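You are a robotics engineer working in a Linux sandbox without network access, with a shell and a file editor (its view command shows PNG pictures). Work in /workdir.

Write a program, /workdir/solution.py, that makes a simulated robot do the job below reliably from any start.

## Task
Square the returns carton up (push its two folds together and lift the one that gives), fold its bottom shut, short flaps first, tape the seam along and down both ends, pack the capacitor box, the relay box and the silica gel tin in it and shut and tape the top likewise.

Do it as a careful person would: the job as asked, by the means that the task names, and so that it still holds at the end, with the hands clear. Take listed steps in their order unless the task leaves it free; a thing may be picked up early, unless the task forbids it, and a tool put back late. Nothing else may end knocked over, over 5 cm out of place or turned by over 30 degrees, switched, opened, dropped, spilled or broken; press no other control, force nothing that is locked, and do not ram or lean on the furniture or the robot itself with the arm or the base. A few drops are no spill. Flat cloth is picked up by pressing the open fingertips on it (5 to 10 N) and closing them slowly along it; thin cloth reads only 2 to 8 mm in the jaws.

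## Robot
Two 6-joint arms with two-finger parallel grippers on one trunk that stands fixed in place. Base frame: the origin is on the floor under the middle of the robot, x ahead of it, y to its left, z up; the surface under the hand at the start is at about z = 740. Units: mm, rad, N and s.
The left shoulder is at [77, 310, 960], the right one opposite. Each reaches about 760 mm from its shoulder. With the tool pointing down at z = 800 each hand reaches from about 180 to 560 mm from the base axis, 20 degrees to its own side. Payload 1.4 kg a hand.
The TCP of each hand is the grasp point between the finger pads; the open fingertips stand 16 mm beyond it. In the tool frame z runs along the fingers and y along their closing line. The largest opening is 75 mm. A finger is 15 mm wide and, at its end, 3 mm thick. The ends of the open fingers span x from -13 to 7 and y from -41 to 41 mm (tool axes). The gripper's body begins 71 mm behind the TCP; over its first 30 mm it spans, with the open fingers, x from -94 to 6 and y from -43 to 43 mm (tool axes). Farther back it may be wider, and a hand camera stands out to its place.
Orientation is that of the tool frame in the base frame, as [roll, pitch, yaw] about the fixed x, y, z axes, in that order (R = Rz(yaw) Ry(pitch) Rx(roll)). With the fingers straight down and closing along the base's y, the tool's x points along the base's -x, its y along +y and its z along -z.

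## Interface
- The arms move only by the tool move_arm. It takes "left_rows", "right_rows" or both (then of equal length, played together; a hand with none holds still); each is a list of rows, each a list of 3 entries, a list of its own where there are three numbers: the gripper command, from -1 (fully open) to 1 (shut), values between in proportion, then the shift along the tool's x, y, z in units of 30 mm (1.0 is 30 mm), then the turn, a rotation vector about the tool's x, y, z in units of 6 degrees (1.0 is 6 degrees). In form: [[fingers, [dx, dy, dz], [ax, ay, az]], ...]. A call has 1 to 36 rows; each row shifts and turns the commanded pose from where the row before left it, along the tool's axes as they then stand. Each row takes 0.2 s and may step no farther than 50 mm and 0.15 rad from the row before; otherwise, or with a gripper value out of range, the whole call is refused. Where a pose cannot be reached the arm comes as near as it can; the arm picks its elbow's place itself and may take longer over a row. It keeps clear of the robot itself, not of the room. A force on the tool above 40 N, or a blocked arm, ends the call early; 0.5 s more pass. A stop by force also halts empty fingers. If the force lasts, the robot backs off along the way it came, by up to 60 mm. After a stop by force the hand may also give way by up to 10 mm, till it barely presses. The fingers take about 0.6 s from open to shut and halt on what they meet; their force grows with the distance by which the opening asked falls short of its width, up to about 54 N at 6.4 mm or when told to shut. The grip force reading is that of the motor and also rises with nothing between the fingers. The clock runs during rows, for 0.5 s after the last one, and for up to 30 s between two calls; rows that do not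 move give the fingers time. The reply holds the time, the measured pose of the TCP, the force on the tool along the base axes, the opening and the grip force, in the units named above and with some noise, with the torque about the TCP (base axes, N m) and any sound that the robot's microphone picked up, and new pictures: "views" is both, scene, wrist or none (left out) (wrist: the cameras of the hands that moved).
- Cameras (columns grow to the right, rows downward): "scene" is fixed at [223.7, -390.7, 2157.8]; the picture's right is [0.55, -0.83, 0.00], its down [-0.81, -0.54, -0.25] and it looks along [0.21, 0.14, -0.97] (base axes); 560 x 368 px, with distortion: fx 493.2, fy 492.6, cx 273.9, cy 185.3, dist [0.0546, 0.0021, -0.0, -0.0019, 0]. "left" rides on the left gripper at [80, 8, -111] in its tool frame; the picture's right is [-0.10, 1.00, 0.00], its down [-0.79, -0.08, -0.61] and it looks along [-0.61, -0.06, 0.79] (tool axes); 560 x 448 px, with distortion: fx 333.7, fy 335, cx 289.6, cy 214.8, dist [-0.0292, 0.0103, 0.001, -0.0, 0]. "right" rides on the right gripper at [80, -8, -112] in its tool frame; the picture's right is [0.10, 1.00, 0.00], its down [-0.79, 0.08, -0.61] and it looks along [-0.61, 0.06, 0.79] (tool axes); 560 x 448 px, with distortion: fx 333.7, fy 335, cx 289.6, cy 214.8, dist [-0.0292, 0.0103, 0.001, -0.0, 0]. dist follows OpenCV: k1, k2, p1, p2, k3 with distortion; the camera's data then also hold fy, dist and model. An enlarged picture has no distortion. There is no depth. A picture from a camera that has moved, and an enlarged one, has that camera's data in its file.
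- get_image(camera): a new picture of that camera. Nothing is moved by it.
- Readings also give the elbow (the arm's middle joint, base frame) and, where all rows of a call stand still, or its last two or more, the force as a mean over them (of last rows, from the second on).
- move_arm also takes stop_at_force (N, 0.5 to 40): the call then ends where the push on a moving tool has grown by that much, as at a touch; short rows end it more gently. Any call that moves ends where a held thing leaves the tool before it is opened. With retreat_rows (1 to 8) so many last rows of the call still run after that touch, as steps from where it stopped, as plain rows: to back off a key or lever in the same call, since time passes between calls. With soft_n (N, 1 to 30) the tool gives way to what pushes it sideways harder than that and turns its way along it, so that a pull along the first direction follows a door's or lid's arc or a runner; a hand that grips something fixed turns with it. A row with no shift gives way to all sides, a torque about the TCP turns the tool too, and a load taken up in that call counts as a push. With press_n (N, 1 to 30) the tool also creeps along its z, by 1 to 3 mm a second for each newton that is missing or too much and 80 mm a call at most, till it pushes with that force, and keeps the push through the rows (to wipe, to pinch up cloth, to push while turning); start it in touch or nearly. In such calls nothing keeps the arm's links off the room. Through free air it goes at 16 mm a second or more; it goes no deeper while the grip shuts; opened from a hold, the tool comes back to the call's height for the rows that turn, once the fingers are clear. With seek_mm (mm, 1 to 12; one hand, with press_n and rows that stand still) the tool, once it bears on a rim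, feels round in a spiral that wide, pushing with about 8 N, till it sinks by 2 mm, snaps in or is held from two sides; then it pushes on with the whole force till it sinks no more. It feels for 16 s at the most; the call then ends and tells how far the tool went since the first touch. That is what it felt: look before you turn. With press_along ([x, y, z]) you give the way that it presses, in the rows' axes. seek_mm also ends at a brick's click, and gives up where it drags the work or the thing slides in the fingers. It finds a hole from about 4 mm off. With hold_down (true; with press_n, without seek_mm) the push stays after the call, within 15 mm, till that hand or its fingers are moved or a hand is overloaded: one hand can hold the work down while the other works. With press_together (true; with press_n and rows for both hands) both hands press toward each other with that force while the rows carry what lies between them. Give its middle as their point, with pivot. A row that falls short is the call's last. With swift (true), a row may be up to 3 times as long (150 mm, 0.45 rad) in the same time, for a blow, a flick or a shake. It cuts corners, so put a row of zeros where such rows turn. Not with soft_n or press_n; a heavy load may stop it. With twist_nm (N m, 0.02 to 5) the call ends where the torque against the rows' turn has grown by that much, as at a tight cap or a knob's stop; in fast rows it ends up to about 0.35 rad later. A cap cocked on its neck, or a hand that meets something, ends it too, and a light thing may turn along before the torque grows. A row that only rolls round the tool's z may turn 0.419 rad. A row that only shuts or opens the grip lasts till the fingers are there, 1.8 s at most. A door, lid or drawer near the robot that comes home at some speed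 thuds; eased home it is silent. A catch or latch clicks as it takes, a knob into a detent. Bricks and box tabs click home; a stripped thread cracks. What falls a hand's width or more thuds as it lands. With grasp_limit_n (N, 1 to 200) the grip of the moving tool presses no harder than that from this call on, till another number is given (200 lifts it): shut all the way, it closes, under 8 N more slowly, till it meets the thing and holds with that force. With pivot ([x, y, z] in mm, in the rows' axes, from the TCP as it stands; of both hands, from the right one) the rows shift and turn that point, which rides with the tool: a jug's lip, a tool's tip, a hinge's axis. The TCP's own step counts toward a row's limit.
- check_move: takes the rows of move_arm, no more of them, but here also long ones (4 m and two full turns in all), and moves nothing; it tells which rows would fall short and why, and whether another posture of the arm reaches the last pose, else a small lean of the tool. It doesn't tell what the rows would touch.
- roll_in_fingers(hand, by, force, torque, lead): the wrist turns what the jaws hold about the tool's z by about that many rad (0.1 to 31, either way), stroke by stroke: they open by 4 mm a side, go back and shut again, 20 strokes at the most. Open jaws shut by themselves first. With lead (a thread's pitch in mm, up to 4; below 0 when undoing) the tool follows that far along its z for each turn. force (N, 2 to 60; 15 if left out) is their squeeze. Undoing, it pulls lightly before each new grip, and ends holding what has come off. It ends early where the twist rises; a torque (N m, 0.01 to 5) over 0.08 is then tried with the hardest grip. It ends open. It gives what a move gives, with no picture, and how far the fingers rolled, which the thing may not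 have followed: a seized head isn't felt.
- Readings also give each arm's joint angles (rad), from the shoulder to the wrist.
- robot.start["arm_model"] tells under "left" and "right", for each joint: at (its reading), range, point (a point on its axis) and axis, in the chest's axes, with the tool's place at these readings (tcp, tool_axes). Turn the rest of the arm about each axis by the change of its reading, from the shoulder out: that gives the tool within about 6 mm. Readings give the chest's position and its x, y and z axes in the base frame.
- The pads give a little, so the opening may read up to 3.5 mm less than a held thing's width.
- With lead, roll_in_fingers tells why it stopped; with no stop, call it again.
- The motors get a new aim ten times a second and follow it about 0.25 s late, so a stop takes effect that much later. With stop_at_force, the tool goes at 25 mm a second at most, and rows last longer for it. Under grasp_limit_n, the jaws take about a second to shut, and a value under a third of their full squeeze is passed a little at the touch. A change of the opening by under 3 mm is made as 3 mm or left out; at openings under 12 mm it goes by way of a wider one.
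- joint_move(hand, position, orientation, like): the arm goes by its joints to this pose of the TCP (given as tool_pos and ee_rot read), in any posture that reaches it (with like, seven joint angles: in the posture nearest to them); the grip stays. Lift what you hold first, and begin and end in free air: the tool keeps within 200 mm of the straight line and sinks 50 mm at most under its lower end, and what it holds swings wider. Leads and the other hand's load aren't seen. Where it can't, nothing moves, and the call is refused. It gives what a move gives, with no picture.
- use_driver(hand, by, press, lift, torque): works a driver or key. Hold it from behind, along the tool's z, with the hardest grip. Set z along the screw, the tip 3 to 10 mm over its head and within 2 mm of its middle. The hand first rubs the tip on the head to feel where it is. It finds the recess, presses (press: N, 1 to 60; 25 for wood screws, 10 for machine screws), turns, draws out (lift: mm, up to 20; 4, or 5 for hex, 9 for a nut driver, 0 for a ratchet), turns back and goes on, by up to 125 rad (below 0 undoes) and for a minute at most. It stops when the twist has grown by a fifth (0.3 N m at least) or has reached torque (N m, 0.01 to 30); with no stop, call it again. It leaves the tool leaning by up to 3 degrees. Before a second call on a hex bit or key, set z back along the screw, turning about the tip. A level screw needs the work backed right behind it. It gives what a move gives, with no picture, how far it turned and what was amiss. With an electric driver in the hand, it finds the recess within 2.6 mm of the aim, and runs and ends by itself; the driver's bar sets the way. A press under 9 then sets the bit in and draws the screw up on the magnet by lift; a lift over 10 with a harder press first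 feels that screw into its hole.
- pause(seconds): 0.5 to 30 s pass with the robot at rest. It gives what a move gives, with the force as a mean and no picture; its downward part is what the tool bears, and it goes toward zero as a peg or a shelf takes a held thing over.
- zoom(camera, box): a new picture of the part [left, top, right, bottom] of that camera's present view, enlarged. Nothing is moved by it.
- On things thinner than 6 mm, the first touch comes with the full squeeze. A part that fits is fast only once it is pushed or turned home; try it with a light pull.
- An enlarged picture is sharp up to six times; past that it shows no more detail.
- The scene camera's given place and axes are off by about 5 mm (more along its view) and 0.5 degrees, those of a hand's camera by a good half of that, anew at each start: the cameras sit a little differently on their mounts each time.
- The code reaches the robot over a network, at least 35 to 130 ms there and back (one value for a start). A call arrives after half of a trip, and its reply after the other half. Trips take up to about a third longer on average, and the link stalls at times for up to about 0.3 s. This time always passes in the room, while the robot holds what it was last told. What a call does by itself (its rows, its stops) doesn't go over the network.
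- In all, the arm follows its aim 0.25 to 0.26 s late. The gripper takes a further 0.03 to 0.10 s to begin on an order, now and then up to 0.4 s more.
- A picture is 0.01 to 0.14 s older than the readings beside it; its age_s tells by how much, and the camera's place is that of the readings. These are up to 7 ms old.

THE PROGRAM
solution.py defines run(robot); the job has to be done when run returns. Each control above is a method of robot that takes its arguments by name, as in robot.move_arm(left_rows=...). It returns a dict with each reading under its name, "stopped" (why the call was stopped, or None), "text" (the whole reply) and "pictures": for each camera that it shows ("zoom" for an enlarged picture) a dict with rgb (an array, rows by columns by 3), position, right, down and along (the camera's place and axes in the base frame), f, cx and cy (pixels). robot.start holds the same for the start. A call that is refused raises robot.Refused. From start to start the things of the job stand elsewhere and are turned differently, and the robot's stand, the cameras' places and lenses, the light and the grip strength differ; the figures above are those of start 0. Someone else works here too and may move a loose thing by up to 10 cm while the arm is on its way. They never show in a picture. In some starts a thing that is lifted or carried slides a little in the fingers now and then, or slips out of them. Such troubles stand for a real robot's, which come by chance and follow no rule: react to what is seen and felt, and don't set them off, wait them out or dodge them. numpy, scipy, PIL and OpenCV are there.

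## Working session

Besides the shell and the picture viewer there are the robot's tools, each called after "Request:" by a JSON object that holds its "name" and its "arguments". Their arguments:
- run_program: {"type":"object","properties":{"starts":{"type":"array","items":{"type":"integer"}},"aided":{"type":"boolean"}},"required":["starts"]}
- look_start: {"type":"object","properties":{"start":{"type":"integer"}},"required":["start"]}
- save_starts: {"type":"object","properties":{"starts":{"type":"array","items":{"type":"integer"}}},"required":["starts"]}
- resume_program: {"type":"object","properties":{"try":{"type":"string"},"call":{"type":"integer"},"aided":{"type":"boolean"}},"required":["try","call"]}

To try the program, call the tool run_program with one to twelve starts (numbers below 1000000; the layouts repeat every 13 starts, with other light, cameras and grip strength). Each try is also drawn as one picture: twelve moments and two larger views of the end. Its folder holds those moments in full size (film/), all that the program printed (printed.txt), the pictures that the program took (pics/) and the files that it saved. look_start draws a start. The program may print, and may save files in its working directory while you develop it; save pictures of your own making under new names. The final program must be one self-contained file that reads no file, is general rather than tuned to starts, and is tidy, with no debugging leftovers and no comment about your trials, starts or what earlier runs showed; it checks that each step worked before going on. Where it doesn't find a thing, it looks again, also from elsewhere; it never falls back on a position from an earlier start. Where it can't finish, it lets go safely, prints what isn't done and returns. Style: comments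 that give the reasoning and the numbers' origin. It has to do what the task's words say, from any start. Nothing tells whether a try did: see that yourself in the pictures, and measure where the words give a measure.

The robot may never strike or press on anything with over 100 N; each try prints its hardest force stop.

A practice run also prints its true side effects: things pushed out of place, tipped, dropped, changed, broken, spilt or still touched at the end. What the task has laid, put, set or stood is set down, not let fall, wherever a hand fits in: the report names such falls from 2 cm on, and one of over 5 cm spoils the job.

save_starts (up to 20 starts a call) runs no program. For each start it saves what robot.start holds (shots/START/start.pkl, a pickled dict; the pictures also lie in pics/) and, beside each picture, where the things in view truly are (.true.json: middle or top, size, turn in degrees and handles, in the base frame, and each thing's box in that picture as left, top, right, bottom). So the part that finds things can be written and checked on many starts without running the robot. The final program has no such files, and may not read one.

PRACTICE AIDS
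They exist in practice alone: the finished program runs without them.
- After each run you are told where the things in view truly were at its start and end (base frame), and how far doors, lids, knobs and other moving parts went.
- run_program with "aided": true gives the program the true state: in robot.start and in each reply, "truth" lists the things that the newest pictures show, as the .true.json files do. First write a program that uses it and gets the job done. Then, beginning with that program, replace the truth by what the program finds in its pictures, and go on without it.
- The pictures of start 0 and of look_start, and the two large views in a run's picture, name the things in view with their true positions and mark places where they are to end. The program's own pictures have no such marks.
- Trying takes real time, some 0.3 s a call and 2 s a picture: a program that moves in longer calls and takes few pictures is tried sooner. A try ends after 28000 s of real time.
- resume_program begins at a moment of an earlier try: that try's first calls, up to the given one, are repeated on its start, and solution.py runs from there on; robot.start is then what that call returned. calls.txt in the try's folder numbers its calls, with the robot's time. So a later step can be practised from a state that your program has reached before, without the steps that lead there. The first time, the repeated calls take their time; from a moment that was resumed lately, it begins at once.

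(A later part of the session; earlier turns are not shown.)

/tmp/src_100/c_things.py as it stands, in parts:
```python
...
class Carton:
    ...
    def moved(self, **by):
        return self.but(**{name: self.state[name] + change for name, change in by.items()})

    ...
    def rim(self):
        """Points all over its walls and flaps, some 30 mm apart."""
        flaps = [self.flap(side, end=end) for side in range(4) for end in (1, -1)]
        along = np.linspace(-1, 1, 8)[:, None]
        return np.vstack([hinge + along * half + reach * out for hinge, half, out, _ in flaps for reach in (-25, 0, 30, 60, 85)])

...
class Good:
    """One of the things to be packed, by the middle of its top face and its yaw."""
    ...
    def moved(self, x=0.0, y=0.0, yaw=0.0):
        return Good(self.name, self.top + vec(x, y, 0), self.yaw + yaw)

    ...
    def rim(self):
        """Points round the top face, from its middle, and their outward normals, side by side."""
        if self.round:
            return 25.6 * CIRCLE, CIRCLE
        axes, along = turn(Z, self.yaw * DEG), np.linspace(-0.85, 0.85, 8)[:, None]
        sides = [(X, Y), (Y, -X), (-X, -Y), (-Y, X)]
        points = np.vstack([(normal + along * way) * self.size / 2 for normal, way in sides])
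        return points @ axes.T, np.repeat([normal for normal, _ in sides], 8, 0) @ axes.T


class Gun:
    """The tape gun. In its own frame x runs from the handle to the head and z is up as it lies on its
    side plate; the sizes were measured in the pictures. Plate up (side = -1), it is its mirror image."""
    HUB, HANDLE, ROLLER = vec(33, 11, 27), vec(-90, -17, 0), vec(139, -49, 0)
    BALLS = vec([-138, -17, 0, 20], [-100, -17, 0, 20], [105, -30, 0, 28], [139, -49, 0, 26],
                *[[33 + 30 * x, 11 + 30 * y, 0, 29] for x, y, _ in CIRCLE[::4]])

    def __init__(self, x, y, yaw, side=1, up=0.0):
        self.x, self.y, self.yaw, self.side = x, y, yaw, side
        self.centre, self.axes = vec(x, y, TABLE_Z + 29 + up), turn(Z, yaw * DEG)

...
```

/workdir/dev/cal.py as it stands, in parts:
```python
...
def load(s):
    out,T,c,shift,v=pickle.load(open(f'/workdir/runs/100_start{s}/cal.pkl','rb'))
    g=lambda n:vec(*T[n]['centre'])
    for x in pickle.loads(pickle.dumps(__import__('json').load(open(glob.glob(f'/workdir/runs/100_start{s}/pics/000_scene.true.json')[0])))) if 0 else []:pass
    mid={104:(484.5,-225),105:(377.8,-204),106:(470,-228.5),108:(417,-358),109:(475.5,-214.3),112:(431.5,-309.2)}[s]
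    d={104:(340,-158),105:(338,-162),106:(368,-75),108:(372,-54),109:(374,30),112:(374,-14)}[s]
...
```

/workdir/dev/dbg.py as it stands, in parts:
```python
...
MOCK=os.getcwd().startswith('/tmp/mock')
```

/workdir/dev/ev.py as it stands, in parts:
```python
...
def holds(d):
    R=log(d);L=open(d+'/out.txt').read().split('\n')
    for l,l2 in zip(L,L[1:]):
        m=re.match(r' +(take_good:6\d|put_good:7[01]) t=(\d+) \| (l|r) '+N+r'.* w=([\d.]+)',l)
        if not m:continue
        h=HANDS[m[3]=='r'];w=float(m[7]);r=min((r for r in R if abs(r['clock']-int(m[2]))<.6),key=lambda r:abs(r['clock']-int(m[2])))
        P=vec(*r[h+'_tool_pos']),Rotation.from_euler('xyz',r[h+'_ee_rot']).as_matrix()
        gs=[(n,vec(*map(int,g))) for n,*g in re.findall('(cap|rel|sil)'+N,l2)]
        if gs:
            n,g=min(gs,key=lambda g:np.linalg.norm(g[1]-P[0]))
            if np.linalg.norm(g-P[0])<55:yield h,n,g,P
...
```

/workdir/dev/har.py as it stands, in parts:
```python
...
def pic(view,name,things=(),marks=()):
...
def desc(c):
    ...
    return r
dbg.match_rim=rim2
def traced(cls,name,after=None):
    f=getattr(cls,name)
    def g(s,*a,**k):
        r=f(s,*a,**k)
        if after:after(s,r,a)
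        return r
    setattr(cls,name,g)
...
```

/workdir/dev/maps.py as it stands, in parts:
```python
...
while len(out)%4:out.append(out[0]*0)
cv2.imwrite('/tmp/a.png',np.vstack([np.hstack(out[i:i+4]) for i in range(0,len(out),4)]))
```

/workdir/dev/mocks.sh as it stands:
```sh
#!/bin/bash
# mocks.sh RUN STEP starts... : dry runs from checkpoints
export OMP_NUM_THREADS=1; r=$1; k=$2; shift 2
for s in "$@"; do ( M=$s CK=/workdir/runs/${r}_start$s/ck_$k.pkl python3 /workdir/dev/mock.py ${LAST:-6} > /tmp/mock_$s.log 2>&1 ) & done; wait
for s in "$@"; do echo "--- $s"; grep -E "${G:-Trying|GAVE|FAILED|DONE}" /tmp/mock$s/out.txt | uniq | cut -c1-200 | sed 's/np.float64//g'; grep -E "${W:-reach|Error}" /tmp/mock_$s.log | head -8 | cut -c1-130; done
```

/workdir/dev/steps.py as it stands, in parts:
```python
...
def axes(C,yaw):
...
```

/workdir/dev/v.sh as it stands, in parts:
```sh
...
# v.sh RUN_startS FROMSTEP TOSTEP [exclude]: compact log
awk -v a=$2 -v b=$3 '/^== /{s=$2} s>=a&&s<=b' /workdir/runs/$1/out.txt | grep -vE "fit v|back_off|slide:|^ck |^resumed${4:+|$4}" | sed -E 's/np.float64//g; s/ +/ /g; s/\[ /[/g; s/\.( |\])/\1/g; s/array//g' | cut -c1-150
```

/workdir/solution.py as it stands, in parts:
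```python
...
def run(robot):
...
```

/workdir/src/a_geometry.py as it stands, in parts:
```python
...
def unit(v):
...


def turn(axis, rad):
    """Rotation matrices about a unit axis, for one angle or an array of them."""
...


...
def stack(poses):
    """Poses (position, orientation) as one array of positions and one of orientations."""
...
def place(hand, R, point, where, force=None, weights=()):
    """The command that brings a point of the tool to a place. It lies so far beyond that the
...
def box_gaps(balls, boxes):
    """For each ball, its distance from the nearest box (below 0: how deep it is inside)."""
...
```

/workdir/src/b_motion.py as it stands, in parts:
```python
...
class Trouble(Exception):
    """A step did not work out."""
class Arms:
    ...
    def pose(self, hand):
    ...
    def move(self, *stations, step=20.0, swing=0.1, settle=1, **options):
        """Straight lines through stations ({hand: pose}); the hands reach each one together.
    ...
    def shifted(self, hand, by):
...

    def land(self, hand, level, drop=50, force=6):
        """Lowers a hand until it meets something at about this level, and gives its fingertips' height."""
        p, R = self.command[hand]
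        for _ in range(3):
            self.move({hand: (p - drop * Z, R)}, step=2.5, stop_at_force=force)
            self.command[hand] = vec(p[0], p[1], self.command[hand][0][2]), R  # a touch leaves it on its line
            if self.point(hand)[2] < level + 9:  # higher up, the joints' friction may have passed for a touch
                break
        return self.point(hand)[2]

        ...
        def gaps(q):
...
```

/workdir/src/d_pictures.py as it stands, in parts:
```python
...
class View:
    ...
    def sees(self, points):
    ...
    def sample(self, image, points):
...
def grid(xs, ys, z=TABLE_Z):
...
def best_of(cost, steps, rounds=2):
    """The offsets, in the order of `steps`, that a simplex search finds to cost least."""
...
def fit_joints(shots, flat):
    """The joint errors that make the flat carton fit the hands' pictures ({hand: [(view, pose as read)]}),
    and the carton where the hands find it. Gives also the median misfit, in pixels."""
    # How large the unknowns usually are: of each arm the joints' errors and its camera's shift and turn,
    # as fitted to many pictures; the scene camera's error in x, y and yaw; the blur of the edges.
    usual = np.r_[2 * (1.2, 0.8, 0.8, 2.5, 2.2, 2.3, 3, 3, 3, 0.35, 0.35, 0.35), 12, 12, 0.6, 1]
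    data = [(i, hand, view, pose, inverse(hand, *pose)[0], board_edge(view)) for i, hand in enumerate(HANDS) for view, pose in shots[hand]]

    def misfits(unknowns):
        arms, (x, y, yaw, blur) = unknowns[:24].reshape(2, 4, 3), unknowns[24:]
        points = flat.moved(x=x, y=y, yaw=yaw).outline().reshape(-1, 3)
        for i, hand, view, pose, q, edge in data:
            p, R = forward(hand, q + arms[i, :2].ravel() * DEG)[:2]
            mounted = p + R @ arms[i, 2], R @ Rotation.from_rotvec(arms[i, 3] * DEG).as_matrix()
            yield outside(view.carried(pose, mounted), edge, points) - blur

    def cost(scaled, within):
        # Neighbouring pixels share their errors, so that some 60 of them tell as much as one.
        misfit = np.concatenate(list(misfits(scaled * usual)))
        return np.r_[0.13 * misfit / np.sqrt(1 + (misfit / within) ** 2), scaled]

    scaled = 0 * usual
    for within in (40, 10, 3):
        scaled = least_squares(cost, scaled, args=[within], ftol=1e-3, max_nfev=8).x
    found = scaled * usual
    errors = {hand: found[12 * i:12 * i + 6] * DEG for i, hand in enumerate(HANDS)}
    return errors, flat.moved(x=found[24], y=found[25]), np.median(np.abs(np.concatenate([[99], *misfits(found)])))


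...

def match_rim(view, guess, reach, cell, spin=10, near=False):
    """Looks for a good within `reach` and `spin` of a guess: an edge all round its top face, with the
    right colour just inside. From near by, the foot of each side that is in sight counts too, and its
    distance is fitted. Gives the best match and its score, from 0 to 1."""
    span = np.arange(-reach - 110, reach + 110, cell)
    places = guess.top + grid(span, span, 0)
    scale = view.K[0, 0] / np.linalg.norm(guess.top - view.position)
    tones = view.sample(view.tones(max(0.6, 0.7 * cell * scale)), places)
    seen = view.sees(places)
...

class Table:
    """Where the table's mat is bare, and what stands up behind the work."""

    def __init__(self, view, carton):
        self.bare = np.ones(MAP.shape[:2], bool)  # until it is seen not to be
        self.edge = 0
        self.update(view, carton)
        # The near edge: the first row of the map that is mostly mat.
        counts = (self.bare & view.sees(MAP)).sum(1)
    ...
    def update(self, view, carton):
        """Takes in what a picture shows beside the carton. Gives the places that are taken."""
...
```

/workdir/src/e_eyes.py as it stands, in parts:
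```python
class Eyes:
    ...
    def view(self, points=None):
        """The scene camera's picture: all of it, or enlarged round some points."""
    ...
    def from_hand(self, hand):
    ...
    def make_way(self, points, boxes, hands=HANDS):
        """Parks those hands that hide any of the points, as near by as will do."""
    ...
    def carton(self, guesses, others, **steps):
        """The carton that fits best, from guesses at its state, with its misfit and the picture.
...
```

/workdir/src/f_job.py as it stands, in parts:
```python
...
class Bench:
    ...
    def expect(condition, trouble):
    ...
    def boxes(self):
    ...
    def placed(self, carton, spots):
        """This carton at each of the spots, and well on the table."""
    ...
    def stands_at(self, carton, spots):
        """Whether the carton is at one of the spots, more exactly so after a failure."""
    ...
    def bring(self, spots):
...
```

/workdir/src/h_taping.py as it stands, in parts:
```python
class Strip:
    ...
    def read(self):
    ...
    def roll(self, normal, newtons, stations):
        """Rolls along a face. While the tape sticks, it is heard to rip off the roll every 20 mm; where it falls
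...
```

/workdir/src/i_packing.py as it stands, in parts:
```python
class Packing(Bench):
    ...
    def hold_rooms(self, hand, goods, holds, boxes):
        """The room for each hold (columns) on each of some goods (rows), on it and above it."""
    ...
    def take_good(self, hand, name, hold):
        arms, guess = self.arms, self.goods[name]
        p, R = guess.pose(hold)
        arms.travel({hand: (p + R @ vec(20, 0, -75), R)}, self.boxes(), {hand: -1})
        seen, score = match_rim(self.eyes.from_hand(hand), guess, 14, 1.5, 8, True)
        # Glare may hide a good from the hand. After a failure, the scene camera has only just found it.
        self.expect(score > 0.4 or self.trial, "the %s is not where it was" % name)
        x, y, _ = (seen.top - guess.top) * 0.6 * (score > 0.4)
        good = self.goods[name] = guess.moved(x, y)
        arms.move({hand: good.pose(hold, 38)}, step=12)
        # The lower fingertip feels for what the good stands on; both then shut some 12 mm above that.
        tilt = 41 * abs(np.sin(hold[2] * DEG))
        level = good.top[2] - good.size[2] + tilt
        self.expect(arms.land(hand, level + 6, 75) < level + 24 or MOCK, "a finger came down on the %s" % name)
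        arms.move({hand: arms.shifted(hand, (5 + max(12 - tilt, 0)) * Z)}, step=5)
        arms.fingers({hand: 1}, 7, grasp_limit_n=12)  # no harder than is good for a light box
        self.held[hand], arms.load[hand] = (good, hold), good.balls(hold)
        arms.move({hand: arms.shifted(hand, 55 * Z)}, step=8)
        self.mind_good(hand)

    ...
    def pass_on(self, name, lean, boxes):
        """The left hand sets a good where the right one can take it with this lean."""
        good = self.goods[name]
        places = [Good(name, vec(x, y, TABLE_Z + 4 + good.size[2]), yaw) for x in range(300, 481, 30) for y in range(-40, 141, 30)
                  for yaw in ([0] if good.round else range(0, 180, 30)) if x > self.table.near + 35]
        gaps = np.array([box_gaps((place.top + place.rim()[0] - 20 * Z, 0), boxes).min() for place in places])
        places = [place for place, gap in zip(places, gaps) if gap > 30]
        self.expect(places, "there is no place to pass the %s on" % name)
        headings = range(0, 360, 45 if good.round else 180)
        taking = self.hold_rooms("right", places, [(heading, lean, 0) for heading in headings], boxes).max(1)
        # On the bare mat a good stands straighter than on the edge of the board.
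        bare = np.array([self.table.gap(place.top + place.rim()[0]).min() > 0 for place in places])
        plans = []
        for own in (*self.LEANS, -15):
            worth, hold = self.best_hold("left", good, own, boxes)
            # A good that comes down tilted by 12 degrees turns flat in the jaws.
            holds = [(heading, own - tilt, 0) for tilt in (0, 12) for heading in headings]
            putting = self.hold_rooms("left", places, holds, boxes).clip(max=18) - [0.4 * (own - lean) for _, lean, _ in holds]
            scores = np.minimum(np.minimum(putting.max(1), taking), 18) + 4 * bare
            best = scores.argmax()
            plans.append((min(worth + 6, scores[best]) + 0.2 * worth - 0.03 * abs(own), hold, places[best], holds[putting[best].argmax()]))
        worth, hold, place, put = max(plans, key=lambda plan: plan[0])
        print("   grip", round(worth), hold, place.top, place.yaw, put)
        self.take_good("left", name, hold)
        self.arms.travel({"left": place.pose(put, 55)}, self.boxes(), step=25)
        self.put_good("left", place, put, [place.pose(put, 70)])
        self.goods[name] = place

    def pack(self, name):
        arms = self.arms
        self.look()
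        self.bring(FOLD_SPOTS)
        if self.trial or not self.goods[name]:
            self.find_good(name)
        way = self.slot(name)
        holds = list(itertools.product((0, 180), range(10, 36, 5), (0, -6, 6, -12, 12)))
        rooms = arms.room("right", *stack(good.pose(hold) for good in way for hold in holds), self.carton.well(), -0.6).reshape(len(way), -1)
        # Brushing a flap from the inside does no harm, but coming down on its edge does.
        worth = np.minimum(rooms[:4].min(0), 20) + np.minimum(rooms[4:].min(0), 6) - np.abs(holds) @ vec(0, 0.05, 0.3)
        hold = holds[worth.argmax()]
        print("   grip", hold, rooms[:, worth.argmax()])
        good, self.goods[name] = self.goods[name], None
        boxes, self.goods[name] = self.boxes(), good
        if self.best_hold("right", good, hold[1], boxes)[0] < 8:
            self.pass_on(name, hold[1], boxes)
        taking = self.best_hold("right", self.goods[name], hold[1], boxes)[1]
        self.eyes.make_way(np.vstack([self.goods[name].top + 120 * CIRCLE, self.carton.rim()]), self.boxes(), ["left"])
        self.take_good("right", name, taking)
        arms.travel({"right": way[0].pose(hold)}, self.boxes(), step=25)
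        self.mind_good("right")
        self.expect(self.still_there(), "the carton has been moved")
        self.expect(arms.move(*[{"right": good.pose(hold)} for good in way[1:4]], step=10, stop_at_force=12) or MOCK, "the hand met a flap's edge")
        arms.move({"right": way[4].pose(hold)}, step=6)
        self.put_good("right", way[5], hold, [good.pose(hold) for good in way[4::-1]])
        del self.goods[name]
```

```bash
cd /workdir; cat dev/cal.py | head -30; ls runs/101_start118/pics | head -60 | tr '\n' ' '; cat runs/101_start118/pics/$(ls runs/101_start118/pics | grep left.json | sed -n 2p); sed -n '1,75p' src/d_pictures.py
```

```text
import sys;sys.path.insert(0,'/workdir/dev')
from dbg import *
import __main__,dbg
def load(s):
    out,T,c,shift,v=pickle.load(open(f'/workdir/runs/100_start{s}/cal.pkl','rb'))
    g=lambda n:vec(*T[n]['centre'])
    for x in pickle.loads(pickle.dumps(__import__('json').load(open(glob.glob(f'/workdir/runs/100_start{s}/pics/000_scene.true.json')[0])))) if 0 else []:pass
    mid={104:(484.5,-225),105:(377.8,-204),106:(470,-228.5),108:(417,-358),109:(475.5,-214.3),112:(431.5,-309.2)}[s]
    d={104:(340,-158),105:(338,-162),106:(368,-75),108:(372,-54),109:(374,30),112:(374,-14)}[s]
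    return out,Carton(mid[0],mid[1],np.degrees(np.arctan2(d[1],d[0])),pitch=0,skew=2),c,shift,v
def edge(v):
    m=opened(board_mask(v)&~v.hidden,5);b=blobs(m,3000)
    if not b:return np.zeros((0,2)),m
    b=cv2.morphologyEx(b[0].astype(np.uint8),cv2.MORPH_CLOSE,np.ones((15,15)))
    c=max(cv2.findContours(b,cv2.RETR_EXTERNAL,cv2.CHAIN_APPROX_NONE)[0],key=len)[:,0]
    bad=cv2.dilate(np.pad(v.hidden,1,constant_values=True).astype(np.uint8),np.ones((15,15)))[1:-1,1:-1]
    c=c[bad[c[:,1],c[:,0]]==0];return c[::4].astype(float),b
def moved(v,pose,pose2):
    import copy;w=copy.copy(v);D=pose2[1]@pose[1].T;w.position=pose2[0]+D@(v.position-pose[0]);w.axes=D@v.axes;return w
def dist(w,pts,c):
    # on the table's plane, mm
    P=c.outline().reshape(-1,3);r=P-w.position;P=w.position+r*(747-w.position[2])/r[:,2:]
    H=cv2.convexHull(np.float32(P[:,:2]),returnPoints=False)[:,0];H=P[H,:2];e=np.roll(H,-1,0)-H;n=np.c_[e[:,1],-e[:,0]]/np.linalg.norm(e,axis=1)[:,None]
    n*=np.sign(((H-H.mean(0))*n).sum(1))[:,None]
    Q=w.on_level(pts,747);return ((Q[:,None,:2]-H)*n).sum(-1).max(1)*300/np.linalg.norm(Q-w.position,axis=1)
if __name__=='__main__':
  for s in (104,105,106,108,109,112):
    out,true,c,shift,sv=load(s);print(s,'true',round(true.x),round(true.y),round(true.yaw,1),'est',round(c.x),round(c.y),round(c.yaw,1),shift)
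    ims=[]
    for hand in HANDS:
000_left.json 000_left.png 000_right.json 000_right.png 000_scene.json 000_scene.png 002_scene.json 002_scene.png 003_scene.json 003_scene.png 004_zoom.json 004_zoom.png 008_left.json 008_left.png 011_left.json 011_left.png 015_left.json 015_left.png 018_left.json 018_left.png 022_left.json 022_left.png 025_left.json 025_left.png 030_right.json 030_right.png 034_right.json 034_right.png 037_right.json 037_right.png 041_right.json 041_right.png 045_right.json 045_right.png 049_right.json 049_right.png 051_scene.json 051_scene.png 052_zoom.json 052_zoom.png 053_scene.json 053_scene.png 054_zoom.json 054_zoom.png 055_zoom.json 055_zoom.png 056_zoom.json 056_zoom.png 059_right.json 059_right.png 062_zoom.json 062_zoom.png 085_zoom.json 085_zoom.png 089_zoom.json 089_zoom.png 118_zoom.json 118_zoom.png 122_zoom.json 122_zoom.png {"position": [325.2, 167.0, 1035.5], "right": [0.3509, 0.6824, -0.6412], "down": [0.8563, 0.0433, 0.5147], "along": [0.3789, -0.7296, -0.5692], "f": 333.7, "cx": 289.6, "cy": 214.8, "fy": 335.0, "dist": [-0.0292, 0.0103, 0.001, -0.0, 0], "model": "radial", "age_s": 0.098}

# ----------------------------------------------------------------------------- pictures
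class View:
    """A picture, freed of distortion, with its camera."""

    def __init__(self, picture, cast=vec(0, 0, 0)):
        self.position = vec(*picture["position"])
        self.axes = np.c_[picture["right"], picture["down"], picture["along"]]
        self.K = vec([picture["f"], 0, picture["cx"]], [0, picture.get("fy", picture["f"]), picture["cy"]], [0, 0, 1])
        self.rgb = np.ascontiguousarray(picture["rgb"])
        if "dist" in picture:
            self.rgb = cv2.undistort(self.rgb, self.K, vec(*picture["dist"]))
        self.size, self.cast = vec(*self.rgb.shape[1::-1]), cast.astype(np.float32)
        self.hidden = np.zeros(self.rgb.shape[:2], bool)  # where the arms are in the way

    def carried(self, start, end):
        """The same picture, with its camera taken along from one pose of the hand to another."""
        view, R = copy.copy(self), end[1] @ start[1].T
        view.position, view.axes = end[0] + R @ (self.position - start[0]), R @ self.axes
        return view

    def pixels(self, points):
        p = (points - self.position) @ self.axes @ self.K.T
        return p[..., :2] / np.maximum(p[..., 2:], 1.0)

    def sees(self, points):
        p = self.pixels(points)
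        column, row = np.moveaxis(np.clip(p, 0, self.size - 1).astype(int), -1, 0)
        return ((p >= 0) & (p <= self.size - 1)).all(-1) & ~self.hidden[row, column]

    def on_level(self, pixels, z):
        """Where the rays through these pixels meet the level z."""
        rays = np.concatenate([pixels, np.ones_like(pixels[..., :1])], -1) @ np.linalg.inv(self.K).T @ self.axes.T
        return self.position + rays * (z - self.position[2]) / rays[..., 2:]

    def sample(self, image, points):
        p = self.pixels(points).astype(np.float32)
        return cv2.remap(image.astype(np.float32), p[..., 0], p[..., 1], cv2.INTER_LINEAR)

    def tones(self, blur=0.8):
        """log(red / green), log(blue / green), log(green). A colour cast only shifts these."""
        light = np.log(cv2.GaussianBlur(self.rgb.astype(np.float32), (0, 0), blur) + 4)
        return np.dstack([light[..., 0] - light[..., 1], light[..., 2] - light[..., 1], light[..., 1]]) - self.cast

    def drawn(self, solids, balls=((), ())):
        """Where convex solids (given by their corners) and balls lie in the picture."""
        mask = np.zeros(self.rgb.shape[:2], np.uint8)
        for points in solids:
            hull = cv2.convexHull(np.int32(np.clip(self.pixels(points), -9000, 9000) * 16))
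            cv2.fillConvexPoly(mask, hull, 1, shift=4)
        for centre, radius in zip(*balls):
            depth = (centre - self.position) @ self.axes[:, 2]
            if depth > 2 * radius:
                cv2.circle(mask, np.int32(self.pixels(centre)).tolist(), int(radius * self.K[0, 0] / depth), 1, -1)
        return mask


def grid(xs, ys, z=TABLE_Z):
    return np.stack(np.meshgrid(xs, ys, [z], indexing="ij"), -1)[:, :, 0]


def opened(mask, size):
    disc = cv2.getStructuringElement(cv2.MORPH_ELLIPSE, (size, size))
    return cv2.morphologyEx(mask.astype(np.uint8), cv2.MORPH_OPEN, disc) > 0


def blobs(mask, least):
    """The connected parts of a mask that have at least so many pixels, the largest first."""
    count, labels, stats, _ = cv2.connectedComponentsWithStats(mask.astype(np.uint8))
    areas = stats[:, cv2.CC_STAT_AREA]
    return [labels == i for i in np.argsort(-areas) if i and areas[i] >= least]


# The table as far as the arms work on it, in cells of 4 mm.
```

```bash
cd /workdir; export OMP_NUM_THREADS=1; sed -i 's/seen.moved(\*(true-seen.middle)\[:2\])/seen.but(x=true[0],y=true[1])/' dev/cal4.py; time python3 dev/cal4.py
```

```text
raw mis 0.00 frame rms 0.0 max 0 | hold rms 5.9 max 17 | land 747.0 sd 12.2 729.0 798.0 118: [0. 0. 0. 0. 0. 0.]
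(1.2, 1000000000.0) mis 0.95 frame rms 7.2 max 18 | hold rms 4.8 max 11 | land 746.0 sd 9.5 740.0 791.0 118: [-1.9  0.1 -0.7 -6.  -0.3  0.1]
(0.5, 1000000000.0) mis 0.98 frame rms 5.7 max 14 | hold rms 4.6 max 9 | land 745.7 sd 9.6 739.0 790.0 118: [-1.1  0.2 -0.7 -5.7 -0.4 -0. ]
(1.2, 12) mis 0.97 frame rms 5.2 max 12 | hold rms 4.7 max 12 | land 745.7 sd 9.7 738.0 791.0 118: [-1.8  0.1 -0.5 -5.6 -0.3 -0.3]
(1.2, 7) mis 1.01 frame rms 3.9 max 8 | hold rms 5.0 max 15 | land 745.6 sd 9.8 738.0 792.0 118: [-1.2 -0.6  0.5 -4.7 -0.5 -0.8]
(0.5, 7) mis 1.03 frame rms 3.9 max 8 | hold rms 5.0 max 13 | land 745.5 sd 9.9 738.0 792.0 118: [-0.7 -0.7  0.9 -5.  -0.7 -0.4]
(0.5, 3) mis 1.22 frame rms 4.8 max 15 | hold rms 6.8 max 18 | land 745.7 sd 10.3 736.0 793.0 118: [ 0.2 -1.5  2.8 -5.4 -0.8 -0.5]
real	1m35.519s
user	3m0.434s
sys	0m5.819s
```

```bash
cd /workdir; export OMP_NUM_THREADS=1; sed -n '/^def best_of/,/^def /p' src/d_pictures.py | head -12; grep -n "CIRCLE =" src/*.py; python3 - <<'E'
import sys;sys.path.insert(0,'dev'); from sub import *
sub('d_pictures.py','(1.2, 0.8, 0.8, 2.5','(0.6, 0.8, 0.8, 2.5')
s=open('src/d_pictures.py').read()
a=s.index('def match_rim(');b=s.index('class Table:')
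new='''def edge_tensor(tones, seen):
    """Products of a picture's slopes, from which the strength of an edge in any direction follows.
    Strong slopes count no more than clear ones."""
    slopes = np.stack(np.gradient(tones, axis=(0, 1)), -1) * seen[..., None, None]
    tensor = np.einsum("ijca,ijcb->ijab", slopes, slopes)[..., [0, 0, 1], [0, 1, 1]]
    return np.float32(tensor / (tensor[..., :1] + tensor[..., 2:] + 0.03 ** 2))


def edge_strength(tensor, a, b):
    """From 0 to 1, for edges whose unit normals are (a, b) along the picture's rows and columns."""
    return (tensor * np.stack([a * a, 2 * a * b, b * b], -1)).sum(-1) ** 2


def good_colour(name, tones):
    red, blue, _ = np.moveaxis(tones, -1, 0)
    return np.clip((blue - red - 0.12) / 0.2 if name == "relay box" else 1.8 - np.hypot(red, blue) / 0.16, 0, 1)


def match_rim(view, guess, reach, cell, spin=10):
    """Looks from above for a good within `reach` and `spin` of a guess: an edge all round its top face,
    with the right colour just inside. Gives the best match and its score, from 0 to 1."""
    span = np.arange(-reach - 110, reach + 110, cell)
    places = guess.top + grid(span, span, 0)
    scale = view.K[0, 0] / np.linalg.norm(guess.top - view.position)
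    tones, seen = view.sample(view.tones(max(0.6, 0.7 * cell * scale)), places), view.sees(places)
    tensor, colour = edge_tensor(tones, seen), np.float32(good_colour(guess.name, tones) * seen)
    if guess.name == "capacitor box" and seen.any():
        # The white box is brighter than what is round it, unless that too is bleached (5.55 is full scale).
        colour *= np.clip((tones[..., 2] - min(np.median(tones[seen, 2]), 5.1 - view.cast[2])) / 0.3, 0, 1)

    def at(image, points):
        cells = np.float32((points - places[0, 0]) / cell)
        return cv2.remap(image, cells[..., 1], cells[..., 0], cv2.INTER_LINEAR)

    def scores(tops, yaw):
        points, normals = guess.moved(yaw=yaw).rim()
        points = tops[:, None] + points
        sides = edge_strength(at(tensor, points), *normals.T[:2]).reshape(-1, 4, 8).mean(-1)
        return (0.7 * sides.mean(1) + 0.3 * sides.min(1)) * (0.25 + 0.75 * at(colour, points - 3 * normals).mean(1))

    # Only the places with most of the right colour round them are tried.
    likely = cv2.blur(colour, (int(60 / cell),) * 2) + 1e-3 * seen - 2 * (np.abs(places - guess.top).max(-1) > reach)
    tops = places.reshape(-1, 3)[np.argsort(-likely, None)[:min(8000, int(2 * reach / cell) ** 2)]]
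    yaws = [0] if guess.round else range(-spin, spin + 1, 4)
    rough = np.array([scores(tops, yaw) for yaw in yaws])
    i, j = np.unravel_index(rough.argmax(), rough.shape)
    x, y, yaw = best_of(lambda by: -scores(tops[[j]] + vec(*by[:2], 0), yaws[i] + by[2])[0], vec(cell, cell, 2))
    top = tops[j] + vec(x, y, 0)
    return Good(guess.name, top, guess.yaw + yaws[i] + yaw), scores(top[None], yaws[i] + yaw)[0]


def match_solid(view, guess, reach=34):
    """Looks from near by for a good close to a guess, by all those of its edges that are in sight: its top face
    alone is too easily taken for its foot or its label. Gives the best match and its score, from 0 to 1."""
    tones, toward = view.tones(1.5), unit(view.position - guess.top)
    tensor = edge_tensor(1.5 * tones, ~view.hidden)
    maps = np.float32(np.dstack([tensor, good_colour(guess.name, tones)]))

    def at(pixels):
        return cv2.remap(maps, *np.moveaxis(np.float32(pixels), -1, 0), cv2.INTER_LINEAR)

    def scores(tops, yaw):
        good = guess.moved(yaw=yaw)
        (rim, normals), (points, ways) = good.rim(), good.edges(view.position)
        pixels = view.pixels(tops[:, None] + points)
        across, down = (view.pixels(guess.top + points + ways) - view.pixels(guess.top + points)).T
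        edges = edge_strength(at(pixels)[..., :3], across / np.hypot(across, down), -down / np.hypot(across, down))
        edges = np.where(view.sees(tops[:, None] + points), edges, 0.4)
        colour = at(view.pixels(tops[:, None] + rim - 3 * normals))[..., 3].mean(1)
        off = tops - guess.top
        return edges.mean(1) * (0.5 + 0.5 * colour) - (off[:, 2] / 45) ** 2 - (off ** 2).sum(1) / 150 ** 2

    span = np.arange(-reach, reach + 1, 2)
    tops = np.vstack([guess.top + grid(span, span, 0).reshape(-1, 3) + nearer * toward for nearer in (-10, -5, 0, 5, 10)])
    yaws = [0] if guess.round else range(-9, 10, 3)
    rough = np.array([scores(tops, yaw) for yaw in yaws])
    i, j = np.unravel_index(rough.argmax(), rough.shape)
    x, y, nearer, yaw = best_of(lambda by: -scores(tops[[j]] + vec(*by[:2], 0) + by[2] * toward, yaws[i] + by[3])[0], vec(1, 1, 3, 1.5))
    top = tops[j] + vec(x, y, 0) + nearer * toward
    return Good(guess.name, top, guess.yaw + yaws[i] + yaw), scores(top[None], yaws[i] + yaw)[0]


'''
open('src/d_pictures.py','w').write(s[:a]+new+s[b:])
sub('c_things.py','''        return points @ axes.T, np.repeat([normal for normal, _ in sides], 8, 0) @ axes.T
''','''        return points @ axes.T, np.repeat([normal for normal, _ in sides], 8, 0) @ axes.T

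    def edges(self, eye):
        """Points on those edges that an eye sees, from the middle of the top face, and the ways that they run."""
        (rim, normals), height = self.rim(), self.size[2] * Z
        facing = ((eye - self.top - rim) * normals).sum(1) > 15
        # Upright edges lie where one side is in sight and the next is not, and at the corner between two such sides.
        turns = np.flatnonzero((facing | np.roll(facing, 1)) & (np.arange(32) % 8 == 0) if not self.round else facing != np.roll(facing, 1))
        posts = rim[turns] if self.round else (normals[turns] + normals[turns - 1]) @ turn(Z, self.yaw * DEG) * self.size / 2 @ turn(Z, -self.yaw * DEG)
        upright = (posts[:, None] - np.linspace(0.15, 0.85, 6)[:, None] * height).reshape(-1, 3)
        ways = np.cross(Z, normals)
        return np.vstack([rim, rim[facing] - height, upright]), np.vstack([ways, ways[facing], np.tile(Z, (len(upright), 1))])
''')
E
cat > dev/sol.py <<'E'
from ev import *
import multiprocessing as mp
def cases(run):
  for d in sorted(glob.glob(f'/workdir/runs/{run}_start*')):
    last={}
    for m in re.finditer(r'rim (v\d+_rim) (cap|rel|sil)\('+N+r',y(-?\d+)\) ([\d.]+)',open(d+'/out.txt').read()):
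        v=pickle.load(open(f'{d}/{m[1]}.pkl','rb'));name=[n for n in Good.SIZES if n[:3]==m[2]][0]
        if v.position[2]<1500:yield d[-3:]+m[1][1:4],v,Good(name,vec(int(m[3]),int(m[4]),746+Good.SIZES[name][2]),int(m[6])),float(m[7])
def one(c):
    tag,v,g,old=c;t=time.time();r,sc=match_solid(v,g);t=time.time()-t;rng=np.random.default_rng(1)
    alt=[match_solid(v,g.moved(*rng.uniform(-14,14,2),rng.uniform(-3,3)))[0] for _ in range(3)];dev=max(np.linalg.norm(a.top-r.top) for a in alt)
    im=v.rgb[:,:,::-1].copy()
    for p in v.pixels(r.top+r.edges(v.position)[0]):cv2.circle(im,np.int32(p).tolist(),2,(0,0,255),-1)
    im=cv2.resize(im[10:290,150:430],(170,170),interpolation=cv2.INTER_AREA);cv2.putText(im,f'{tag} {sc:.2f} d{dev:.0f}',(2,165),0,.42,(0,255,255),1)
    return im,(tag,round(sc,2),round(dev),np.round(r.top-g.top),t)
if __name__=='__main__':
    O=mp.Pool(3).map(one,list(cases(sys.argv[1])));ims=[o[0] for o in O];ims+=[0*ims[0]]*(-len(ims)%10)
    cv2.imwrite('/tmp/a.png',np.vstack([np.hstack(ims[i:i+10]) for i in range(0,len(ims),10)]));print(len(O),np.mean([o[1][-1] for o in O]),[o[1][:4] for o in O if o[1][1]<.5 or o[1][2]>5])
E
time python3 dev/sol.py 101 | sed 's/np.float64//g;s/array//g'
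```

```text
def best_of(cost, steps, rounds=2):
    """The offsets, in the order of `steps`, that a simplex search finds to cost least."""
    best = np.zeros(len(steps))
    for scale in 0.3 ** np.arange(rounds):
        simplex = best + np.vstack([0 * best, scale * np.eye(len(steps))])
        best = minimize(lambda x: cost(x * steps), best, method="Nelder-Mead",
                        options=dict(initial_simplex=simplex, xatol=0.03, fatol=np.inf, maxfev=50 * len(steps))).x
    return best * steps


def fit_outline(view, mask, guess, steps):
src/c_things.py:6:CIRCLE = turn(Z, np.arange(32) * np.pi / 16) @ X
61 0.943899854284818 [('118067', (0.5), 6, ([17.,  4.,  7.])), ('118072', (0.58), 10, ([13., -0., 12.])), ('119050', (0.3), 4, ([-20., -14.,  -1.])), ('122039', (0.55), 8, ([7., 4., 3.])), ('122044', (0.55), 10, ([-9., -5., -2.])), ('123050', (0.37), 11, ([11.,  4., -5.])), ('123055', (0.37), 12, ([-0.,  2., -1.])), ('123056', (0.84), 6, ([ 7.,  3., -6.])), ('125065', (0.25), 56, ([-14.,  34.,  -3.]))]
real	1m24.281s
user	2m27.821s
sys	0m6.536s
```

View /tmp/a.png

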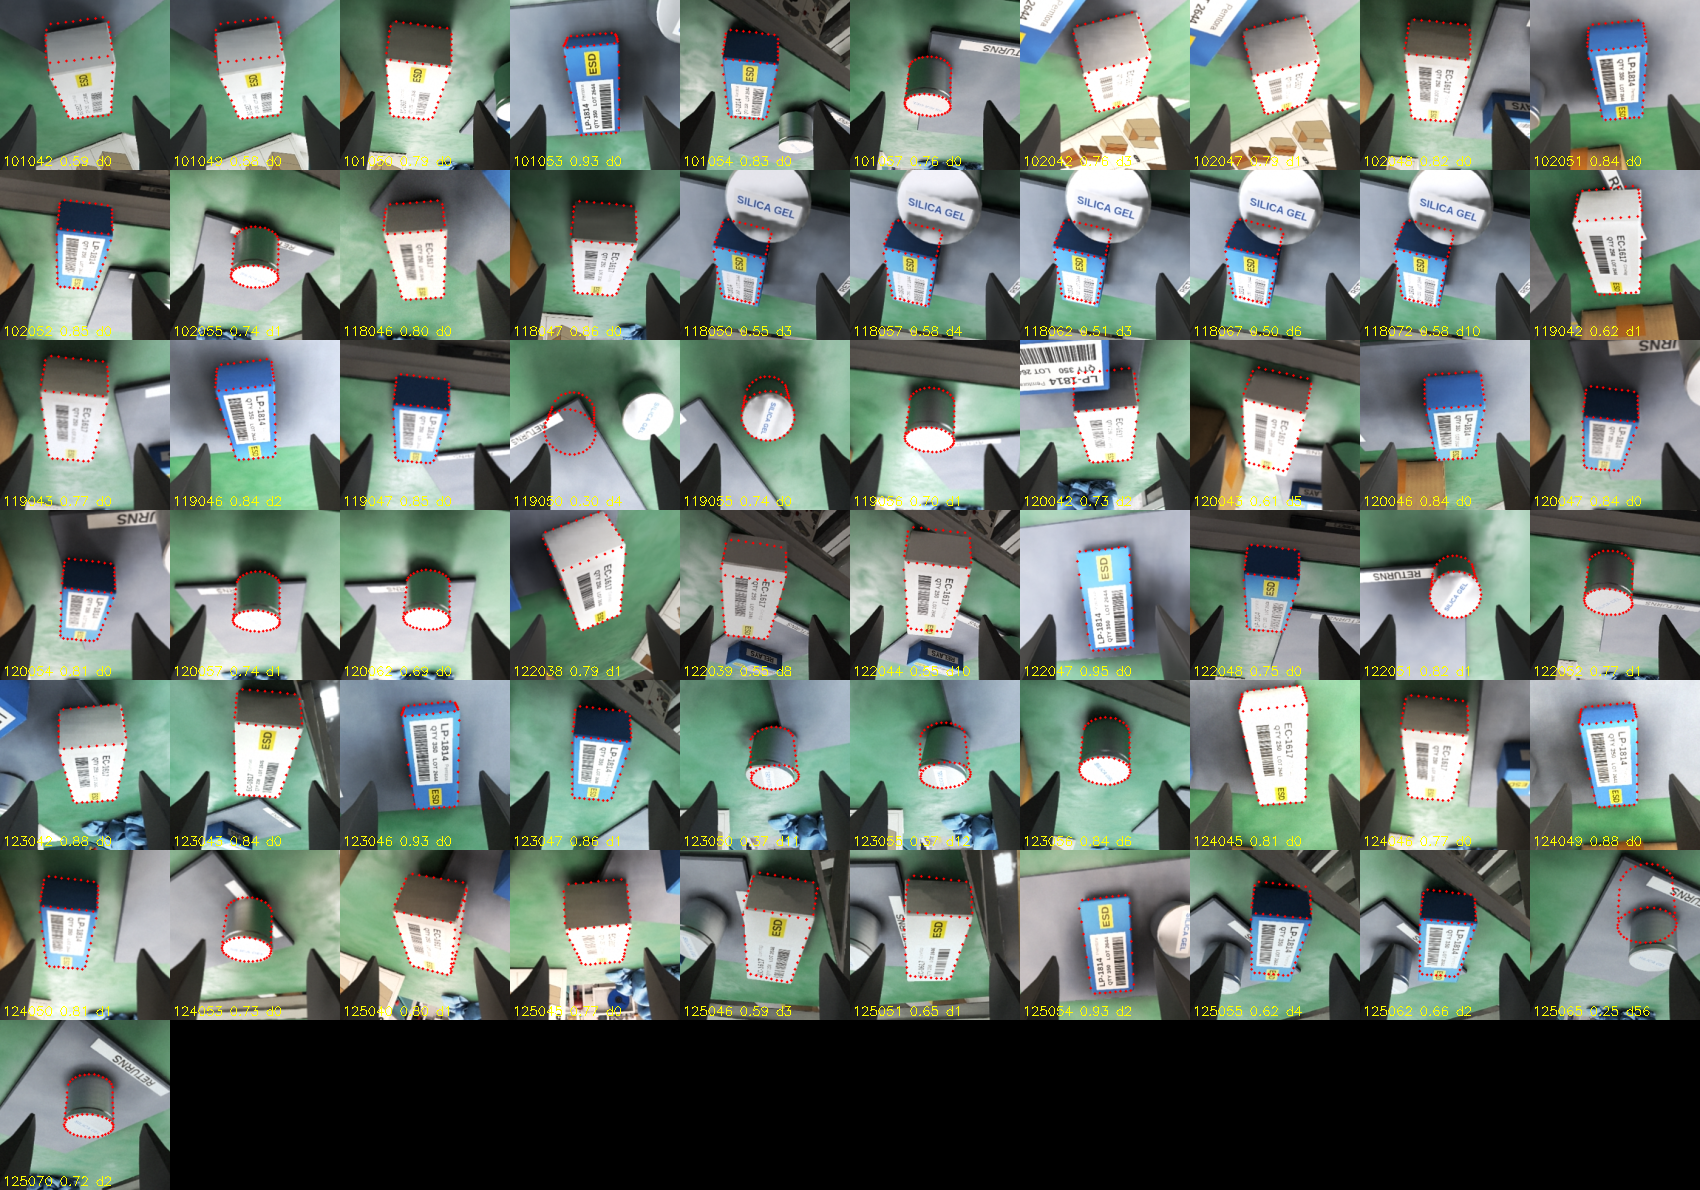

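```bash
cd /workdir; export OMP_NUM_THREADS=1; python3 - <<'E'
import sys;sys.path.insert(0,'dev'); from sub import *
sub('i_packing.py','''        seen, score = match_rim(self.eyes.from_hand(hand), guess, 14, 1.5, 8, True)
        # Glare may hide a good from the hand. After a failure, the scene camera has only just found it.
        self.expect(score > 0.4 or self.trial, "the %s is not where it was" % name)
        x, y, _ = (seen.top - guess.top) * 0.6 * (score > 0.4)
        good = self.goods[name] = guess.moved(x, y)
        arms.move({hand: good.pose(hold, 38)}, step=12)
''','''        seen, score = match_solid(self.eyes.from_hand(hand), guess)
        # Glare may hide a good from the hand. After a failure, the scene camera has only just found it.
        self.expect(score > 0.45 or self.trial, "the %s is not where it was" % name)
        x, y, _ = (seen.top - guess.top) * (score > 0.33)
        good = self.goods[name] = guess.moved(x, y)
        self.expect(arms.move({hand: good.pose(hold, 38)}, step=12), "the %s is out of reach" % name)
        arms.make_up(hand)
''')
sub('b_motion.py','''        for _ in range(3):
            self.move({hand: (p - drop * Z, R)}, step=2.5, stop_at_force=force)
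''','''        for share in (1, 1.7, 2.4):
            self.move({hand: (p - drop * Z, R)}, step=2.5, stop_at_force=share * force)
''')
sub('b_motion.py','''    def land(self''','''    def make_up(self, hand):
        """Makes up for the millimetres by which the soft arm has come to rest beside its aim."""
        short = (self.command[hand][0] - self.pose(hand)[0]) * vec(1, 1, 0)
        if np.linalg.norm(short) > 3:
            self.move({hand: self.shifted(hand, short)}, step=5)

    def land(self''')
E
python3 - <<'E'
import sys;sys.path.insert(0,'dev')
from ev import *
job=pickle.load(open('runs/101_start100/ck_9.pkl','rb'))[0];JOINT_ERRORS.update(job.JE)
print(job.table.near,desc(job.carton),[desc(g) for g in job.goods.values()])
good=job.goods['capacitor box'];job.goods['capacitor box']=None
for c in (job.carton,job.placed(job.carton,FOLD_SPOTS)[-1]):
  job.carton=c;boxes=job.boxes();print(desc(c))
  for x in range(540,299,-30):
    o=[]
    for y in range(230,-131,-30):
        pl=[Good(good.name,vec(x,y,786),a) for a in range(0,180,30)]
        g=np.array([box_gaps((p.top+p.rim()[0]-20*Z,0),boxes).min() for p in pl])
        t=job.hold_rooms('right',pl,[(0,25,0),(180,25,0)],boxes).max(1);l=job.hold_rooms('left',pl,[(h,le,0) for h in(0,180) for le in (20,30,40)],boxes).max(1)
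        k=np.minimum(np.minimum(t,l),g-10).argmax();o.append(f'{g[k]:3.0f}/{min(t[k],l[k]):3.0f}' if g[k]>5 and min(t[k],l[k])>-10 else '   .   ')
    print(x,*o)
E
```

```text
284.0 C(433,-195,y4,p90,s86) ['rel([476  68 782],y85)', 'cap([612   4 788],y-35)', 'sil([359  56 793],y-3)']
C(433,-195,y4,p90,s86)
540    .       .       .       .       .       .       .       .       .       .       .       .       .   
510    .       .       .       .       .       .       .       .       .       .       .       .       .   
480    .       .       .       .       .       .       .       .       .       .       .       .       .   
450    .       .       .       .       .       .       .       .       .       .       .       .      7/ -7
420    .       .     30/ -7  14/  5    .       .       .       .       .       .       .       .       .   
390    .     60/-10  30/  2  11/  1    .       .       .       .      8/  0    .       .       .       .   
360    .     58/ -2  28/ 10  30/  8    .       .       .       .     12/  0    .       .       .       .   
330  88/ -8  58/  5  30/ 18  29/ 11    .       .       .       .     12/  2    .       .       .       .   
300  97/ -1  71/ 12  47/ 25  31/ 20  13/  5    .       .       .     15/ -1  19/ -8    .       .       .   
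C(420,-265,y-1,p90,s86)
540    .       .       .       .       .       .       .       .     18/ -1  29/ 12  39/  9  29/ -4   9/-10
510    .       .       .       .       .       .       .       .      6/  9  29/ 14  40/ 10    .       .   
480    .       .       .       .       .       .       .       .       .     29/ 17  45/  8    .       .   
450    .       .       .       .       .       .       .       .       .     29/ 19  42/  6    .       .   
420    .       .     30/ -7  14/  5    .       .       .       .       .     31/ 28  40/  4    .       .   
390    .     60/-10  30/  2  11/  1    .       .       .       .     10/  4  35/ 18  38/  4    .       .   
360    .     58/ -2  28/ 10  30/  8    .       .       .       .     12/  3  42/ 20  37/  3    .       .   
330  88/ -8  58/  5  30/ 18  29/ 11    .       .       .       .     12/  7  42/ 16  37/  4    .       .   
300  97/ -1  71/ 12  47/ 25  31/ 20  13/  5    .       .       .     25/  5  23/ 17  45/  7  20/ -7    .   
```

```bash
cd /workdir; export OMP_NUM_THREADS=1; python3 - <<'E'
import sys;sys.path.insert(0,'dev'); from sub import *
sub('i_packing.py','''for x in range(300, 481, 30) for y in range(-40, 141, 30)''','''for x in range(300, 511, 30) for y in range(-70, 171, 30)''')
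sub('i_packing.py','''        places = [place for place, gap in zip(places, gaps) if gap > 30]
        self.expect(places, "there is no place to pass the %s on" % name)
''','''        places = [place for place, gap in zip(places, gaps) if gap > max(min(gaps.max() - 5, 27), 10)] or [good]
''')
sub('i_packing.py','''        print("   grip", round(worth), hold, place.top, place.yaw, put)
''','''        print("   grip", round(worth), hold, place.top, place.yaw, put)
        if worth < 8 and not self.stands_at(self.carton, FOLD_SPOTS[-3:]):
            self.bring(FOLD_SPOTS[-3:])
            raise Trouble("there was no room to pass the %s on" % name)
''')
sub('i_packing.py','''        self.eyes.make_way(np.vstack([self.goods[name].top + 120 * CIRCLE, self.carton.rim()]), self.boxes(), ["left"])
''','''        self.eyes.make_way(np.vstack([self.goods[name].top + 240 * CIRCLE, self.carton.rim()]), self.boxes(), ["left"])
''')
s=open('dev/har.py').read()
s=s.replace("dbg.match_rim=rim2\n","""dbg.match_rim=rim2
_sol=match_solid
def sol2(view,guess,*a):
    if MOCK:return guess,1.
    r=_sol(view,guess,*a);print('   solid',pic(view,'solid',[r[0]]),desc(guess),desc(r[0]),f'{r[1]:.2f}');return r
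dbg.match_solid=sol2
""")
open('dev/har.py','w').write(s)
E
G='grip|Trying|GAVE|FAILED|DONE' LAST=11 timeout 550 dev/mocks.sh 101 9 100 102 118 2>&1 | cut -c1-120
```

```text
--- 100
   grip (0, 25, 0) [12.  30.5 37.1 12.6 -0.  -0. ]
   grip 13 (0, 40, 0) [330. 170. 786.] 90 (180, 40, 0)
   grip (0, 25, -12) [45.3 45.4 21.7 12.4  0.1  0.1]
   grip 24 (180, 10, 0) [330. 170. 780.] 60 (0, 10, 0)
   grip (180, 30, 12) [17.6 26.4 26.1 18.4  0.5  0.4]
   grip left 2 [-60.  60.   9.  40.] 17.0 0.13 0.5
   grip {'left': array([ 0., 10., 30.]), 'right': array([ 0., 10., 30.])} {'left': array([60., 10., 30.]), 'right': arra
   grip right 2 [-105.    6.    0.  -25.] 14.0 0.01 0.94
   grip right 0 [-45.  15.  27.  25.] 37.0 0.0 0.98
   grip [45. -1. 10.] 6 12.0
DONE
WARN reach right 0.0 [ 81.8   6.2 140.4 -43.3 -54.8 -41.5]   after   tape:277 t=1164 | 
--- 102
   grip (0, 25, 0) [14.1 33.  37.1 12.6 -0.  -0. ]
   grip 14 (0, 40, 10) [480.  20. 786.] 0 (0, 40, 0)
   grip (0, 25, -12) [44.1 45.4 21.7 12.4  0.1  0.1]
   grip 23 (180, 20, 0) [360.  20. 780.] 0 (0, 20, 0)
   grip (180, 30, 12) [20.9 25.6 25.6 18.4  0.5  0.4]
   grip left 2 [-60.  60.   9.  40.] 18.0 0.13 0.5
   grip {'left': array([ 0., 10., 30.]), 'right': array([ 0., 10., 30.])} {'left': array([60., 20., 30.]), 'right': arra
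   grip right 2 [-105.    6.    0.  -25.] 12.0 0.01 0.94
   grip right 0 [-45.  15.  27.  25.] 37.0 0.0 0.98
   grip [30. -1.  0.] 6 12.0
DONE
--- 118
   grip (0, 25, 0) [ 7.1 26.3 37.1 12.6  0.   0. ]
   grip 23 (0, 20, 0) [450.  20. 786.] 0 (0, 20, 0)
   grip (0, 25, -12) [41.5 45.4 21.7 12.4  0.1  0.1]
   grip (180, 30, 12) [16.9 29.1 26.1 18.4  0.5  0.4]
   grip left 2 [-60.  60.   9.  40.] 14.0 0.13 0.5
   grip {'left': array([ 0., 10., 30.]), 'right': array([ 0., 10., 30.])} {'left': array([75., 10., 30.]), 'right': arra
   grip right 2 [-105.    6.    0.  -25.] 15.0 0.01 0.94
   grip right 0 [-45.  15.  27.  25.] 37.0 0.0 0.98
   grip [30. -1.  0.] 6 12.0
DONE
```

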